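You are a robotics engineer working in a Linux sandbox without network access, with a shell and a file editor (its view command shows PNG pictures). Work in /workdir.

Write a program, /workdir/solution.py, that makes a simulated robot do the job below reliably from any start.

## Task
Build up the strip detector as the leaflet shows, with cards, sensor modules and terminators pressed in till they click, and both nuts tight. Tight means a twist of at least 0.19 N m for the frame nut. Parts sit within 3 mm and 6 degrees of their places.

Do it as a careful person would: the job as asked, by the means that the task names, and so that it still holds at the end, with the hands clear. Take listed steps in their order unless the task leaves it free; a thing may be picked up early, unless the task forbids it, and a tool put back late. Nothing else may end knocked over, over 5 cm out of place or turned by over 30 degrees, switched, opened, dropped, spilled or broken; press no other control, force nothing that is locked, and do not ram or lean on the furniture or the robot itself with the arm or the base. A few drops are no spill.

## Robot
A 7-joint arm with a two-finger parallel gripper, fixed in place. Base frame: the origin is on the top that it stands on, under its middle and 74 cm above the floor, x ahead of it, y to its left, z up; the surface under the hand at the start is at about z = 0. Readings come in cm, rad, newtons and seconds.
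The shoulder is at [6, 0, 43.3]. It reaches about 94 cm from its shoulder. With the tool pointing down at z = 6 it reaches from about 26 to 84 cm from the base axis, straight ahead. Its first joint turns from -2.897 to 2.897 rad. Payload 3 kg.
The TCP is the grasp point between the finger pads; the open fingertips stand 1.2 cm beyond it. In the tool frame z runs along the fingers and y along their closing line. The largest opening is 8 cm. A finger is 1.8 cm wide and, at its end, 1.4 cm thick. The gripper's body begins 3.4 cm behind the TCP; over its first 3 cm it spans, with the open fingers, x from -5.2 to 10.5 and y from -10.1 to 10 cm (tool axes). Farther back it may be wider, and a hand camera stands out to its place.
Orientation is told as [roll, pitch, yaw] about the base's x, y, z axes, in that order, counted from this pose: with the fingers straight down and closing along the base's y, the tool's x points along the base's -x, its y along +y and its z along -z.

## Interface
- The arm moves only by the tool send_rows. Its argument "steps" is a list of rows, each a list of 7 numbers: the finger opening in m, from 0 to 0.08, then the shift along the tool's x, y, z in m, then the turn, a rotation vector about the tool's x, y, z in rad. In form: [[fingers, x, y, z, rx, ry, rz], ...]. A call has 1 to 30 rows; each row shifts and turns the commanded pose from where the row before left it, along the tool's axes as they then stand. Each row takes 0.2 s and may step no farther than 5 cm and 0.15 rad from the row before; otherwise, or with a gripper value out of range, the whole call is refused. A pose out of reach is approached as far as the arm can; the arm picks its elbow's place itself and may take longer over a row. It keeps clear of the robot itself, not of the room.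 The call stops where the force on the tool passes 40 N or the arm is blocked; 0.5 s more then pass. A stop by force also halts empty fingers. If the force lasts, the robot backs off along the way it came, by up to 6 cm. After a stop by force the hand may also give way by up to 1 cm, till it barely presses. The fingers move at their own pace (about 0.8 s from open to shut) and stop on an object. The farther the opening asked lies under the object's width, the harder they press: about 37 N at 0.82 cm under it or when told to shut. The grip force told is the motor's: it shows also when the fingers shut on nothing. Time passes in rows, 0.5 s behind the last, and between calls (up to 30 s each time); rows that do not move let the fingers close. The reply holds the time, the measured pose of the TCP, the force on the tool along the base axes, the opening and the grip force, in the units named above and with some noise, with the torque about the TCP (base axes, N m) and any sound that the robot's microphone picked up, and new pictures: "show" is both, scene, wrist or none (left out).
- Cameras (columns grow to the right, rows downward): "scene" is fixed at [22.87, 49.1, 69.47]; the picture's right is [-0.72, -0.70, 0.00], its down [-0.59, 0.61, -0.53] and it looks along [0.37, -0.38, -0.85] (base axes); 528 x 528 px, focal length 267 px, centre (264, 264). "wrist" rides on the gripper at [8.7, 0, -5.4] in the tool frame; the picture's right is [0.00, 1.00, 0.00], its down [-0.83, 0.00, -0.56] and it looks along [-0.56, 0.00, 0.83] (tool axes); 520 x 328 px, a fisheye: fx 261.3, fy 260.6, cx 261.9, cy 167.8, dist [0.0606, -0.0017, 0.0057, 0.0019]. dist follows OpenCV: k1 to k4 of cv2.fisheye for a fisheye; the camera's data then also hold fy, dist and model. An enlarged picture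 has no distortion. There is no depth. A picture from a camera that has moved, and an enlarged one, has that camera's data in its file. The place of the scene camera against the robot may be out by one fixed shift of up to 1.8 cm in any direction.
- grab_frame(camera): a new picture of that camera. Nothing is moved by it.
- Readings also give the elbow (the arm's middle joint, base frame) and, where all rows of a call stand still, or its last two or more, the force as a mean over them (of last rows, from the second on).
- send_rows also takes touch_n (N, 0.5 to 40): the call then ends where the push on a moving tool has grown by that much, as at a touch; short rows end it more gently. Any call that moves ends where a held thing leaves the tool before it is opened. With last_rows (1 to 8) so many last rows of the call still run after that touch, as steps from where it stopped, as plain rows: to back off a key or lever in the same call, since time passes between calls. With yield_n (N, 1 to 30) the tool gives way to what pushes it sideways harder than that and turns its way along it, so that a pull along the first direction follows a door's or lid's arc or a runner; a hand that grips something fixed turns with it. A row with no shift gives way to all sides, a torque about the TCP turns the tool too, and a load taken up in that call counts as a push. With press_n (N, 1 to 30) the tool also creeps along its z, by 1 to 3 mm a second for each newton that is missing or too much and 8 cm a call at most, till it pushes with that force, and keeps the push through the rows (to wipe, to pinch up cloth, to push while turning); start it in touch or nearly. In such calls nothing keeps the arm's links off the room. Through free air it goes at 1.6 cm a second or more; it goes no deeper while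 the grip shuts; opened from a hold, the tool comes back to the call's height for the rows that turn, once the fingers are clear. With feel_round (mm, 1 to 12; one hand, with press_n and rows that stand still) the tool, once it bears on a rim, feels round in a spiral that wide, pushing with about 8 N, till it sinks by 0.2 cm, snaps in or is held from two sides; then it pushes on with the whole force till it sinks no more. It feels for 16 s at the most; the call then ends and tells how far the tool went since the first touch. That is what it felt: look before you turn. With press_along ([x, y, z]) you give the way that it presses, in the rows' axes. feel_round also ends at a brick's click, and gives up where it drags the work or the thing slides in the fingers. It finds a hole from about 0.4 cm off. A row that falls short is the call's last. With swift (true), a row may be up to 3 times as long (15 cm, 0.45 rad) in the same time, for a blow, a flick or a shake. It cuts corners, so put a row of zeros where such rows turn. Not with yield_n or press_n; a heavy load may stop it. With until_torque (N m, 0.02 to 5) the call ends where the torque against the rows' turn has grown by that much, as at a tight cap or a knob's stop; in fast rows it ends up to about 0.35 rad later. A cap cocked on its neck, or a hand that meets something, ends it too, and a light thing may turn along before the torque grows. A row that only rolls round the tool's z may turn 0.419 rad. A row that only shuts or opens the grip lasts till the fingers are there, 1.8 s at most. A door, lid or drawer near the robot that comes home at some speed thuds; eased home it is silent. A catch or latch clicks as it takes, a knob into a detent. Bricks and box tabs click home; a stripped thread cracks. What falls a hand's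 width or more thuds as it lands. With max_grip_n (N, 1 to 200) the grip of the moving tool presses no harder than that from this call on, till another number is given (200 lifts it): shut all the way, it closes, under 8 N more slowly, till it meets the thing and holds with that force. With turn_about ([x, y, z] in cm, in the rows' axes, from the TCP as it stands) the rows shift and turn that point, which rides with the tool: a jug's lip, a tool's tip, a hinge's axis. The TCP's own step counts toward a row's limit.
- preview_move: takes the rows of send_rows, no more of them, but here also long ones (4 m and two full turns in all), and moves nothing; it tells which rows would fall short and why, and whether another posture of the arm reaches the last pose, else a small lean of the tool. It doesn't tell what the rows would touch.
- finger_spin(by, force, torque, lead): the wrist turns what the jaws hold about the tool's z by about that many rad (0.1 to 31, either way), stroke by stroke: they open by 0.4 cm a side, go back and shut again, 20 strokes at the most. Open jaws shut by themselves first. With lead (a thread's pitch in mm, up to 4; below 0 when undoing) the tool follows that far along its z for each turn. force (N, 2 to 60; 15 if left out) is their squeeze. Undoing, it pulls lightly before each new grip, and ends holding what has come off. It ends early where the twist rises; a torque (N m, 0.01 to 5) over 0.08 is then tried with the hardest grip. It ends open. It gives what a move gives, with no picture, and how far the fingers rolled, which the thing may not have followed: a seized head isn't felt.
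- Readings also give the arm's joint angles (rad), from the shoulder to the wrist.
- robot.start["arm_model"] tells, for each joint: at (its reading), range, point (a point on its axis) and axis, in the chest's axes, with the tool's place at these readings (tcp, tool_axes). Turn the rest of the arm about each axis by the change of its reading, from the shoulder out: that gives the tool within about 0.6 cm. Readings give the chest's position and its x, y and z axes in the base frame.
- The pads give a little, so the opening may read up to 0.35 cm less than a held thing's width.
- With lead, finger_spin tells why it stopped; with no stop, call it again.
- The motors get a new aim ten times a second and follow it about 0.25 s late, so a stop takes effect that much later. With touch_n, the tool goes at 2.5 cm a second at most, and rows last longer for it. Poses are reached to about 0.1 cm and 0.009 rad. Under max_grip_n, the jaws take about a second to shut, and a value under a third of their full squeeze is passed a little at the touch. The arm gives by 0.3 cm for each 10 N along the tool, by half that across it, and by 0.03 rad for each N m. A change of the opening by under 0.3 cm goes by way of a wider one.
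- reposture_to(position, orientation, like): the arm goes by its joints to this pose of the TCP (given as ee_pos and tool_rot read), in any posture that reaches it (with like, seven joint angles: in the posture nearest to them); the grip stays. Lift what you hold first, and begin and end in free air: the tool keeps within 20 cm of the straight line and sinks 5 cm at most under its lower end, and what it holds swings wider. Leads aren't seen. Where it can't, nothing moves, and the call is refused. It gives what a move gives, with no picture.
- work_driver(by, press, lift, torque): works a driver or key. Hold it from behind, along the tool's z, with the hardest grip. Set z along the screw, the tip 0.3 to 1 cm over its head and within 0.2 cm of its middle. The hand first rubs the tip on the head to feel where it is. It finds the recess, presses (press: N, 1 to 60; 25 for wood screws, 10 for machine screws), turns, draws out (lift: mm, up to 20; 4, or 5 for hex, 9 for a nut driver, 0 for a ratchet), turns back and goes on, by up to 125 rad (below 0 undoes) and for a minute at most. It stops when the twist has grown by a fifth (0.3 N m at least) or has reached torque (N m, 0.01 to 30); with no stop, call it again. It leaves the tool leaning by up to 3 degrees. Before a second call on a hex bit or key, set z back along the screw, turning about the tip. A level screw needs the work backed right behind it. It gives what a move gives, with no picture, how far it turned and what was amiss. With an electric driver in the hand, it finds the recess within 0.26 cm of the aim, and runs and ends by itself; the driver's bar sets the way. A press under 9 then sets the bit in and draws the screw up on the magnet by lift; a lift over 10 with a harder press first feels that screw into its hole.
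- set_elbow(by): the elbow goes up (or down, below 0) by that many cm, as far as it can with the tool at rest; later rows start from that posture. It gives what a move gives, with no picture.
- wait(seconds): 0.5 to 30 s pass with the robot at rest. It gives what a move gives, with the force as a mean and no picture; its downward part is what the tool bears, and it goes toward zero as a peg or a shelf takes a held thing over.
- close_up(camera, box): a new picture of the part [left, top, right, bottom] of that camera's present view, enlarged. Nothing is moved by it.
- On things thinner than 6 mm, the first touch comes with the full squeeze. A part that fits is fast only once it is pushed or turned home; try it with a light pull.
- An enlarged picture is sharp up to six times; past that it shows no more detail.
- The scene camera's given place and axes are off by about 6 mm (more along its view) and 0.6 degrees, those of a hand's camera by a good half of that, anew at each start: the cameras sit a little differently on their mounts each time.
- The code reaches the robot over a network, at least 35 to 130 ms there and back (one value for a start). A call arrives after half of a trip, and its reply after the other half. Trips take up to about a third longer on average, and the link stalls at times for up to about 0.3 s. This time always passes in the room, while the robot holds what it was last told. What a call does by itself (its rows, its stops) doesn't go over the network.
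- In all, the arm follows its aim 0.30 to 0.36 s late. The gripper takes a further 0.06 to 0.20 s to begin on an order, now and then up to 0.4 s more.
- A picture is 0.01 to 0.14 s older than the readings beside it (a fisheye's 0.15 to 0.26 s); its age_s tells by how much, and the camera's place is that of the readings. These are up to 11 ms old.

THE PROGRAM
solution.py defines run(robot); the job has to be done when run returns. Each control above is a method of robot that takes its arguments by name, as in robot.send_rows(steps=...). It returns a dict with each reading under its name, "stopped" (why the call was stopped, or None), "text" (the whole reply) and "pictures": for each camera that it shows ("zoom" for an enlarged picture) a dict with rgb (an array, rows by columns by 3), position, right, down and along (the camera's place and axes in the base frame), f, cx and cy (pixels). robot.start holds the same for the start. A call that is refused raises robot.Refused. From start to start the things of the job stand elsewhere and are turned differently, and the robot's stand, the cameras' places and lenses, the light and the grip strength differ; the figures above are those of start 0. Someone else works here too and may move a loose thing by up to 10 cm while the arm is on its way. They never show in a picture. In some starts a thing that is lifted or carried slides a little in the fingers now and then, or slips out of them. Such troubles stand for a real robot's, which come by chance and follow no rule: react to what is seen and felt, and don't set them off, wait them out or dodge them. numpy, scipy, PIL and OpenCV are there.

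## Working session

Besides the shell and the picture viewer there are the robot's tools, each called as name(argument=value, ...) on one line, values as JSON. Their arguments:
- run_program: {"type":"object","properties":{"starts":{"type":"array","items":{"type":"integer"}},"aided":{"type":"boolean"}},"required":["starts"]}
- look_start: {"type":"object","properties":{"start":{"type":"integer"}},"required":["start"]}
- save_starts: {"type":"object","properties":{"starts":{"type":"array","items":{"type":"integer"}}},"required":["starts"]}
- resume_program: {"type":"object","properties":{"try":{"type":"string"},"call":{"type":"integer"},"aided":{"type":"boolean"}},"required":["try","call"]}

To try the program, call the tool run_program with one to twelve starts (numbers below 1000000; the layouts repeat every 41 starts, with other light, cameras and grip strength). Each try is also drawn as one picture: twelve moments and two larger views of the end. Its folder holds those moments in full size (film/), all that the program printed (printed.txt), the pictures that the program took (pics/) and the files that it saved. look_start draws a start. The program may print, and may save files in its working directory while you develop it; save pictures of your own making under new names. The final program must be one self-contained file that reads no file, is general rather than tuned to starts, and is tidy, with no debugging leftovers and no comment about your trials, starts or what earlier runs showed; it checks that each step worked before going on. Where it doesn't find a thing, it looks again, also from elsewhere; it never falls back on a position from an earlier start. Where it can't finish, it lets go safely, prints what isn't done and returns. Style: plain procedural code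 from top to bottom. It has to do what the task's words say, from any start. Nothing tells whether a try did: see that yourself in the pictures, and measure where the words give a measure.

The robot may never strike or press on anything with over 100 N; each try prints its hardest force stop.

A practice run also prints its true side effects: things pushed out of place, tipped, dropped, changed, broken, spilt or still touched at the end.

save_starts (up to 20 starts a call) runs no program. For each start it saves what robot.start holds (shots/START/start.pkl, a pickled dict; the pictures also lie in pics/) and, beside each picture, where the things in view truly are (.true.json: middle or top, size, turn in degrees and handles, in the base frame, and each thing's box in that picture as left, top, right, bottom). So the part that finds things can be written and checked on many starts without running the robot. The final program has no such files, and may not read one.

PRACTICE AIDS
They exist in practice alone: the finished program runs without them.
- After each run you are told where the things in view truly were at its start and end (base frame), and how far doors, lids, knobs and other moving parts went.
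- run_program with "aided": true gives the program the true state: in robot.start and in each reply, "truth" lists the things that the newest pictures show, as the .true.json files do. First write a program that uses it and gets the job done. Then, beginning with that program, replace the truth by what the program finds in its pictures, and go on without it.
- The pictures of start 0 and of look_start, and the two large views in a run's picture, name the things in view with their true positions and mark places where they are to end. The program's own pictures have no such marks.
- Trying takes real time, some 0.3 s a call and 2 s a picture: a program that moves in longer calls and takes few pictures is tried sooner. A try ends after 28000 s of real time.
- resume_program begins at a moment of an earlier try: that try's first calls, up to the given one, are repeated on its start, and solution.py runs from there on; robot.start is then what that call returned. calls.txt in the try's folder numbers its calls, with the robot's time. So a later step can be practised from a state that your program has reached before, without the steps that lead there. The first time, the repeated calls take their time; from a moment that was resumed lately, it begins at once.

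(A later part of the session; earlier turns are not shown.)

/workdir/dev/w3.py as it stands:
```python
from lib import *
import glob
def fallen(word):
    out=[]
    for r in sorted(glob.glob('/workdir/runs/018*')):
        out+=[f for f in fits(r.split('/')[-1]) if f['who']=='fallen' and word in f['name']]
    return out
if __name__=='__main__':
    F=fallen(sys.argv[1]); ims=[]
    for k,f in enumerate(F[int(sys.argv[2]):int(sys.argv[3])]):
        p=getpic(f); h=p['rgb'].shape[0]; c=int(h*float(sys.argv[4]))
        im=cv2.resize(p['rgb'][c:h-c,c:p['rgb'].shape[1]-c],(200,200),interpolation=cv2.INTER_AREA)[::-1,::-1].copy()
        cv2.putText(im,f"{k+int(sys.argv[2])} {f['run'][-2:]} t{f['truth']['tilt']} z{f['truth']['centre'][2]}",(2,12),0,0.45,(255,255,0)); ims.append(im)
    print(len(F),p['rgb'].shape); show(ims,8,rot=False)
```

```bash
cd /workdir; kill -- -$(cat /tmp/bash_jobs.1000/e00e45dfc729/pid) 2>/dev/null; pkill -f y4.py; n=$(grep -n "===== sensor" runs/017_start56/log.txt | tail -1 | cut -d: -f1); sed -n "$n,+32p" runs/017_start56/log.txt | sed -E 's/ q=\[[^]]*\]//; s/ er=\[[^]]*\]//' | cut -c1-240; grep -h -o "heard: [a-z ,]*" runs/01[3-8]*/log.txt | sort | uniq -c; grep -B6 -A6 "heard:.*pop" runs/01[3-8]*/log.txt | sed -E 's/ q=\[[^]]*\]//; s/ er=\[[^]]*\]//; s/runs.//; s/log.txt//' | cut -c1-250
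```

```text
===== sensor module (-3.15, 0) t 421.6
266 pick t=422.6 to=[44.6 24.2 15.  -0.1 -7.  47.4] s=4.0  e=[ 0.6 -0.2  0.4] F=[-1.0, 0.2, 0.7] M=[-0.01, -0.02, 0.02] op=5.21  
267 pick t=425.7 to=[ 76.9  40.8  15.   -0.  -15.   44.8] s=4.0  e=[-1.4  1.9 -2.1] F=[-0.6, 0.6, -0.2] M=[0.01, -0.04, -0.01] op=5.21  
268 pick t=427.8 to=[ 76.9  40.8   6.8  -0.  -15.   44.8] s=2.0  e=[ 0.1 -0.6 -1.2] F=[-1.1, -0.3, -0.6] M=[0.0, -0.02, -0.01] op=5.21  
   FIT#94 pic269 measure_loose sensor module q=1.00 at=[76.91 40.87  0.75  0.   -0.   44.93] d=[-0.1   0.02  0.    0.   -0.    0.16]
      truth sensor module [76.9, 40.8, 1.5] 45.0 0 [0.7, 2.3]
   FIT#95 pic269 measure_loose sensor module q=0.80 at=[76.44 40.54  1.19  0.    0.   44.73] d=[-0.67  0.12 -0.01  0.    0.   -0.04]
      truth sensor module [76.9, 40.8, 1.5] 45.0 0 [0.7, 2.3]
   FIT#96 pic269 measure_loose sensor module q=0.58 at=[77.58 41.8  -0.   -0.   -0.   44.96] d=[ 1.03  0.22 -0.   -0.   -0.    0.19]
      truth sensor module [76.9, 40.8, 1.5] 45.0 0 [0.7, 2.3]
270 pick t=429.3 to=[ 76.8  40.7   4.8   0.  -15.   44.9] s=0.7  e=[-0.2  0.4 -1.3] F=[0.6, 1.1, -0.5] M=[0.03, -0.06, 0.01] op=5.21  
271 pick t=430.8 to=[ 76.8  40.7   2.8   0.  -15.   44.9] s=0.5 {'touch_n': 8} e=[-0.2 -0.4  0.3] F=[-1.1, -0.5, 0.3] M=[-0.02, 0.03, -0.03] op=5.21  
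272 pick t=431.8 to=[ 76.8  40.7   2.8   0.  -15.   44.9] s=4.0  e=[-0.3 -0.4  0.1] F=[0.2, 0.7, 0.1] M=[-0.02, 0.02, 0.0] op=3.88  
273 pick t=433.3 to=[ 76.8  40.7   4.8   0.  -15.   44.9] s=0.5  e=[-0.1 -0.5 -0.3] F=[0.0, -0.1, -0.8] M=[-0.01, -0.03, -0.01] op=3.88 foot=2.71  
274 look_at_place t=434.6 to=[ 76.8  40.7  15.    0.  -14.9  44.9] s=4.0  e=[ 0.2  1.9 -1.3] F=[0.2, 0.3, -0.7] M=[-0.05, 0.02, -0.02] op=3.88 foot=12.81  
275 look_at_place t=437.6 to=[ 43.   22.5  15.    0.  -14.8  47. ] s=4.0  e=[-2.   0.5  0.4] F=[-0.1, -0.6, -0.2] M=[0.0, 0.0, 0.0] op=3.88 foot=12.98  
   FIT#97 pic276 measure_housing housing q=0.90 at=[45.28 25.08 -0.    0.    0.   46.8 ] d=[-0.01  0.05 -0.   -0.    0.   -0.15]
      truth detector housing [46.6, 23.8, 4.5] 47.0 0 [0.0, 8.9]
   FIT#98 pic276 measure_housing cold plate q=0.89 at=[45.33 25.06  5.4   0.    0.   46.98] d=[0.04 0.02 0.   0.   0.   0.15]
      truth cold plate [45.3, 25.0, 5.8] 47.0 0 [5.4, 6.2]
277 insert t=438.8 to=[ 43.   22.6  15.    0.  -14.8  47. ] s=4.0  e=[-0.9  1.   0.2] F=[-1.1, -0.6, 0.0] M=[0.0, -0.01, -0.03] op=3.88 foot=12.96  
278 insert t=440.4 to=[ 43.   22.6   9.3   0.  -14.8  47. ] s=2.0  e=[ 0.8  0.1 -0.5] F=[0.1, -0.6, 0.4] M=[-0.04, 0.03, -0.03] op=3.88 foot=7.17  
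   FIT#99 pic279 measure_held sensor module q=0.99 at=[43.21 22.8   7.14 -0.23 -0.76 47.11] d=[-0.01  0.06 -0.03 -0.   -0.76  0.18]
      truth sensor module [44.6, 24.3, 6.5] 47.0 0 [5.7, 7.3]
      truth sensor module [43.2, 22.8, 7.9] 47.0 0 [7.1, 8.7]
280 insert t=441.6 to=[ 43.1  22.6   8.8   0.  -14.   46.8] s=0.3  e=[ 0.4  0.6 -1. ] F=[0.2, 0.0, 0.5] M=[0.01, 0.05, 0.01] op=3.88 foot=6.62  
281 insert t=442.7 to=[ 43.1  22.5   8.6  -0.1 -14.1  46.9] s=0.1  e=[-0.4 -0.3 -1.2] F=[-0.6, -0.5, 0.1] M=[0.01, 0.05, 0.0] op=3.88 foot=6.40  
282 insert t=445.2 to=[ 43.1  22.5   7.7  -0.2 -14.2  46.9] s=0.1 {'touch_n': 10.0} e=[0.2 0.2 1.7] F=[0.0, -1.2, 2.6] M=[0.0, 0.03, -0.02] op=3.88 foot=5.82  
283 push_in t=446.7 to=[ 43.1  22.5   6.3  -0.2 -14.2  46.9] s=0.2 {'touch_n': 16} e=[-0.2 -0.2 15. ] F=[-1.6, -1.5, 0.8] M=[0.24, -0.16, 0.05] op=3.88 foot=5.75 TOUCH 
284 push_in t=448.7 to=[ 43.1  22.5   6.3  -0.2 -14.2  46.9] s=0.2 {'touch_n': 26} e=[-0.2  0.1 15. ] F=[-0.2, 0.4, -0.2] M=[0.27, -0.11, 0.01] op=3.88 foot=5.75 TOUCH 
285 insert t=449.9 to=[ 43.1  22.5   9.   -0.2 -14.2  46.9] s=0.5  e=[-1.1  0.1 -0.3] F=[-0.7, -0.5, -3.4] M=[-0.06, 0.1, -0.02] op=3.88 foot=6.88  
286 insert t=451.2 to=[ 43.1  22.6   9.3   0.  -14.   46.8] s=1.0  e=[-0.3 -0.5  0.1] F=[-0.9, -0.1, -2.8] M=[-0.08, 0.08, 0.02] op=3.88 foot=7.23  
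   FIT#100 pic287 measure_held sensor module q=1.00 at=[43.18 22.67  7.23 -0.16  0.18 47.08] d=[-0.    0.02 -0.03 -0.05 -0.91  0.12]
      3 heard: pop
    228 heard: snap
     12 heard: thud
014_start1/-   FIT#56 pic196 measure_held sensor module q=1.00 at=[46.55 25.17  7.3  -0.05  0.03 40.49] d=[-0.01  0.04  0.04  0.06 -0.32 -0.3 ]
014_start1/-      truth sensor module [48.1, 26.4, 6.5] 40.0 0 [5.7, 7.3]
014_start1/-      truth sensor module [46.5, 25.1, 8.1] 41.0 0 [7.2, 8.9]
014_start1/-197 insert t=274.8 to=[46.6 25.1  8.5 -0.1  0.5 40.9] s=0.3  e=[-0.1 -0.4  0.8] F=[0.7, 0.8, 0.1] M=[0.02, -0.02, 0.04] op=3.91 foot=6.80  
014_start1/-198 insert t=276.2 to=[46.6 25.1  8.3 -0.1  0.5 40.9] s=0.1  e=[ 0.6 -0.3 -0.6] F=[-0.3, -0.4, -0.5] M=[0.05, -0.01, -0.04] op=3.91 foot=6.46  
014_start1/-199 insert t=278.7 to=[46.6 25.1  7.4 -0.1  0.5 40.8] s=0.1 {'touch_n': 10.0} e=[ 0.1 -0.1  4.8] F=[-0.6, -0.7, 0.8] M=[-0.04, -0.02, 0.01] op=3.91 foot=6.13 TOUCH 
014_start1/:200 insert t=279.9 to=[46.6 25.1  8.8 -0.1  0.5 40.8] s=0.5  e=[ 1.5  0.5 -0.8] F=[0.2, 0.4, 0.7] M=[0.0, 0.02, -0.02] op=3.91 foot=6.94  ['heard: pop']
014_start1/-201 insert t=281.3 to=[46.6 25.1  9.  -0.1  0.5 40.9] s=1.0  e=[ 0.5 -0.  -0.8] F=[0.9, -0.5, 0.0] M=[0.01, -0.01, -0.03] op=3.91 foot=7.14  
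014_start1/-   FIT#57 pic202 measure_held sensor module q=0.99 at=[46.66 25.08  7.14 -0.05  0.12 40.49] d=[ 0.02  0.03  0.04  0.07 -0.23 -0.31]
014_start1/-      truth sensor module [48.1, 26.4, 6.6] 41.0 0 [5.8, 7.5]
014_start1/-      truth sensor module [46.7, 25.0, 7.9] 41.0 0 [7.1, 8.7]
014_start1/-203 insert t=282.9 to=[46.6 25.   8.5 -0.1  0.4 40.9] s=0.3  e=[ 0.6 -0.2 -0. ] F=[-0.8, -0.6, 0.0] M=[0.04, 0.02, -0.05] op=3.91 foot=6.72  
014_start1/-204 insert t=284.3 to=[46.6 25.   8.3 -0.1  0.4 40.9] s=0.1  e=[0.3 0.8 0.1] F=[-0.1, -0.1, 0.3] M=[-0.04, 0.02, -0.01] op=3.91 foot=6.53  
--
017_start42/-230 insert t=327.4 to=[43.3 22.3  9.2  0.  -0.4 40.5] s=2.0  e=[ 0.7 -0.5  0.6] F=[0.5, 0.1, -0.1] M=[-0.01, 0.01, 0.01] op=3.93 foot=7.28  
017_start42/-   FIT#86 pic231 measure_held sensor module q=0.58 at=[43.33 22.21  7.19  0.32 -0.64 40.5 ] d=[-0.04  0.04 -0.09  0.03 -0.47 -0.13]
017_start42/-      truth sensor module [44.9, 23.6, 6.5] 41.0 0 [5.7, 7.3]
017_start42/-      truth sensor module [43.3, 22.2, 8.1] 42.0 17 [6.9, 9.2]
017_start42/-232 insert t=328.6 to=[43.4 22.3  8.8 -0.   0.1 40.6] s=0.3  e=[ 0.5 -0.2 -0.1] F=[-0.5, -0.5, -0.3] M=[0.0, -0.05, 0.02] op=3.93 foot=6.71  
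017_start42/-233 insert t=329.7 to=[43.4 22.3  8.6 -0.1  0.  40.6] s=0.1  e=[ 0.5  0.1 -0.4] F=[-0.8, 0.0, 0.5] M=[-0.04, -0.03, -0.01] op=3.93 foot=6.48  
017_start42/:234 insert t=332.2 to=[43.4 22.3  7.7 -0.   0.1 40.6] s=0.1 {'touch_n': 10.0} e=[0.5 0.1 3.8] F=[0.2, 0.2, -0.4] M=[0.0, -0.02, 0.02] op=3.93 foot=6.03 TOUCH ['heard: pop']
017_start42/:235 push_in t=333.9 to=[43.4 22.3  6.3 -0.   0.1 40.6] s=0.2 {'touch_n': 16} e=[ 0.7  0.6 16.4] F=[0.9, 1.3, 0.6] M=[-0.02, -0.03, 0.04] op=3.92 foot=5.89 TOUCH ['heard: pop']
017_start42/-236 push_in t=336.1 to=[43.4 22.3  6.3 -0.   0.1 40.6] s=0.2 {'touch_n': 26} e=[ 1.   0.7 14.5] F=[-0.2, 0.3, 1.1] M=[0.05, 0.0, 0.01] op=3.93 foot=5.70 TOUCH 
017_start42/-237 insert t=337.4 to=[43.4 22.3  9.1 -0.   0.1 40.6] s=0.5  e=[-0.5 -0.5 -0.2] F=[-0.4, 0.6, -0.6] M=[0.01, 0.04, 0.01] op=3.92 foot=7.00  
017_start42/-238 insert t=338.6 to=[43.4 22.3  9.3 -0.   0.1 40.6] s=1.0  e=[-0.4 -0.5  1. ] F=[0.4, -0.9, -0.2] M=[0.0, 0.0, 0.07] op=3.92 foot=7.32  
017_start42/-   FIT#87 pic239 measure_held sensor module q=0.60 at=[43.3  22.21  7.44  0.22  0.98 40.21] d=[-0.02  0.03  0.03 -0.    0.46 -0.48]
017_start42/-      truth sensor module [44.9, 23.6, 6.6] 40.0 0 [5.8, 7.5]
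017_start42/-      truth sensor module [43.2, 22.1, 8.4] 40.0 14 [7.3, 9.4]
```

```bash
cd /workdir/dev; sed -i 's/np.array(t\[.centre.\])+rng.uniform(-1,1,3),2.0)/np.array(t["centre"])+rng.uniform(-1,1,3)*(2 if "card" in name or name in LONG else 1),5.0 if "card" in name or name in LONG else 2.0)/' w5.py; (timeout 560 python3 w5.py window,plate 0 4 > /tmp/o1 2>&1 &); timeout 570 python3 w5.py card 0 7 | cut -c1-220; cat /tmp/o1 | cut -c1-220
```

```text
green card 018_start82 true tilt 130 got 130 q 0.93 err [ 0.03 -0.04 -0.07] t 37 #2:42/0.93/130 #3:42/0.93/130 #5:42/0.93/130 #8:42/0.93/130 #11:42/0.93/130 #19:-8/0.54/56 #14:-12/0.50/113
red card 018_start82 true tilt 84 got 88 q 0.76 err [-0.1   0.08  0.07] t 51 #8:22/0.76/88 #6:22/0.76/79 #9:22/0.76/79 #0:21/0.76/87 #4:21/0.76/87 #11:15/0.71/83 #2:13/0.70/85
blue card 018_start84 true tilt 52 got 55 q 0.92 err [ 0.01 -0.03 -0.04] t 39 #7:44/0.92/55 #0:43/0.91/55 #1:43/0.91/55 #2:43/0.91/55 #3:43/0.91/55 #4:43/0.91/54 #5:43/0.91/54
red card 018_start84 true tilt 84 got 88 q 0.92 err [ 0.03 -0.01  0.07] t 44 #4:43/0.92/88 #6:42/0.91/88 #1:40/0.90/89 #3:38/0.88/93 #8:37/0.87/97 #0:37/0.88/91 #7:37/0.87/87
green card 018_start85 true tilt 57 got 61 q 0.95 err [-0.05  0.06  0.04] t 37 #0:48/0.95/61 #1:48/0.95/60 #10:48/0.95/61 #11:48/0.95/60 #14:48/0.95/60 #18:48/0.95/60 #19:48/0.95/60
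red card 018_start85 true tilt 84 got 102 q 0.68 err [0.05 0.21 0.61] t 39 #5:10/0.68/102 #11:10/0.68/102 #4:9/0.67/101 #3:6/0.65/101 #0:4/0.63/85 #1:4/0.63/85 #6:1/0.61/83
green card 018_start86 true tilt 82 got 83 q 0.87 err [-0.    0.02  0.04] t 36 #10:37/0.87/83 #1:36/0.87/84 #4:36/0.87/85 #0:36/0.87/84 #2:36/0.87/84 #3:35/0.86/83 #16:31/0.82/80
window frame 018_start86 true tilt 8 got 8 q 0.97 err [-0.01  0.02 -0.01] t 10 #4:91/0.97/8 #0:90/0.97/8 #2:90/0.97/8 #1:89/0.96/8 #5:89/0.96/8 #3:4/0.62/5
window frame 018_start88 true tilt 15 got 15 q 0.89 err [-0.08  0.03 -0.01] t 7 #2:71/0.89/15 #0:70/0.89/15 #3:69/0.88/15 #4:69/0.88/15 #1:68/0.88/15
cold plate 018_start88 true tilt 10 got 10 q 0.84 err [-0.05  0.04 -0.03] t 12 #0:95/0.84/10 #1:95/0.84/10 #2:95/0.84/10 #4:-19/0.55/12 #3:-104/0.33/16
```

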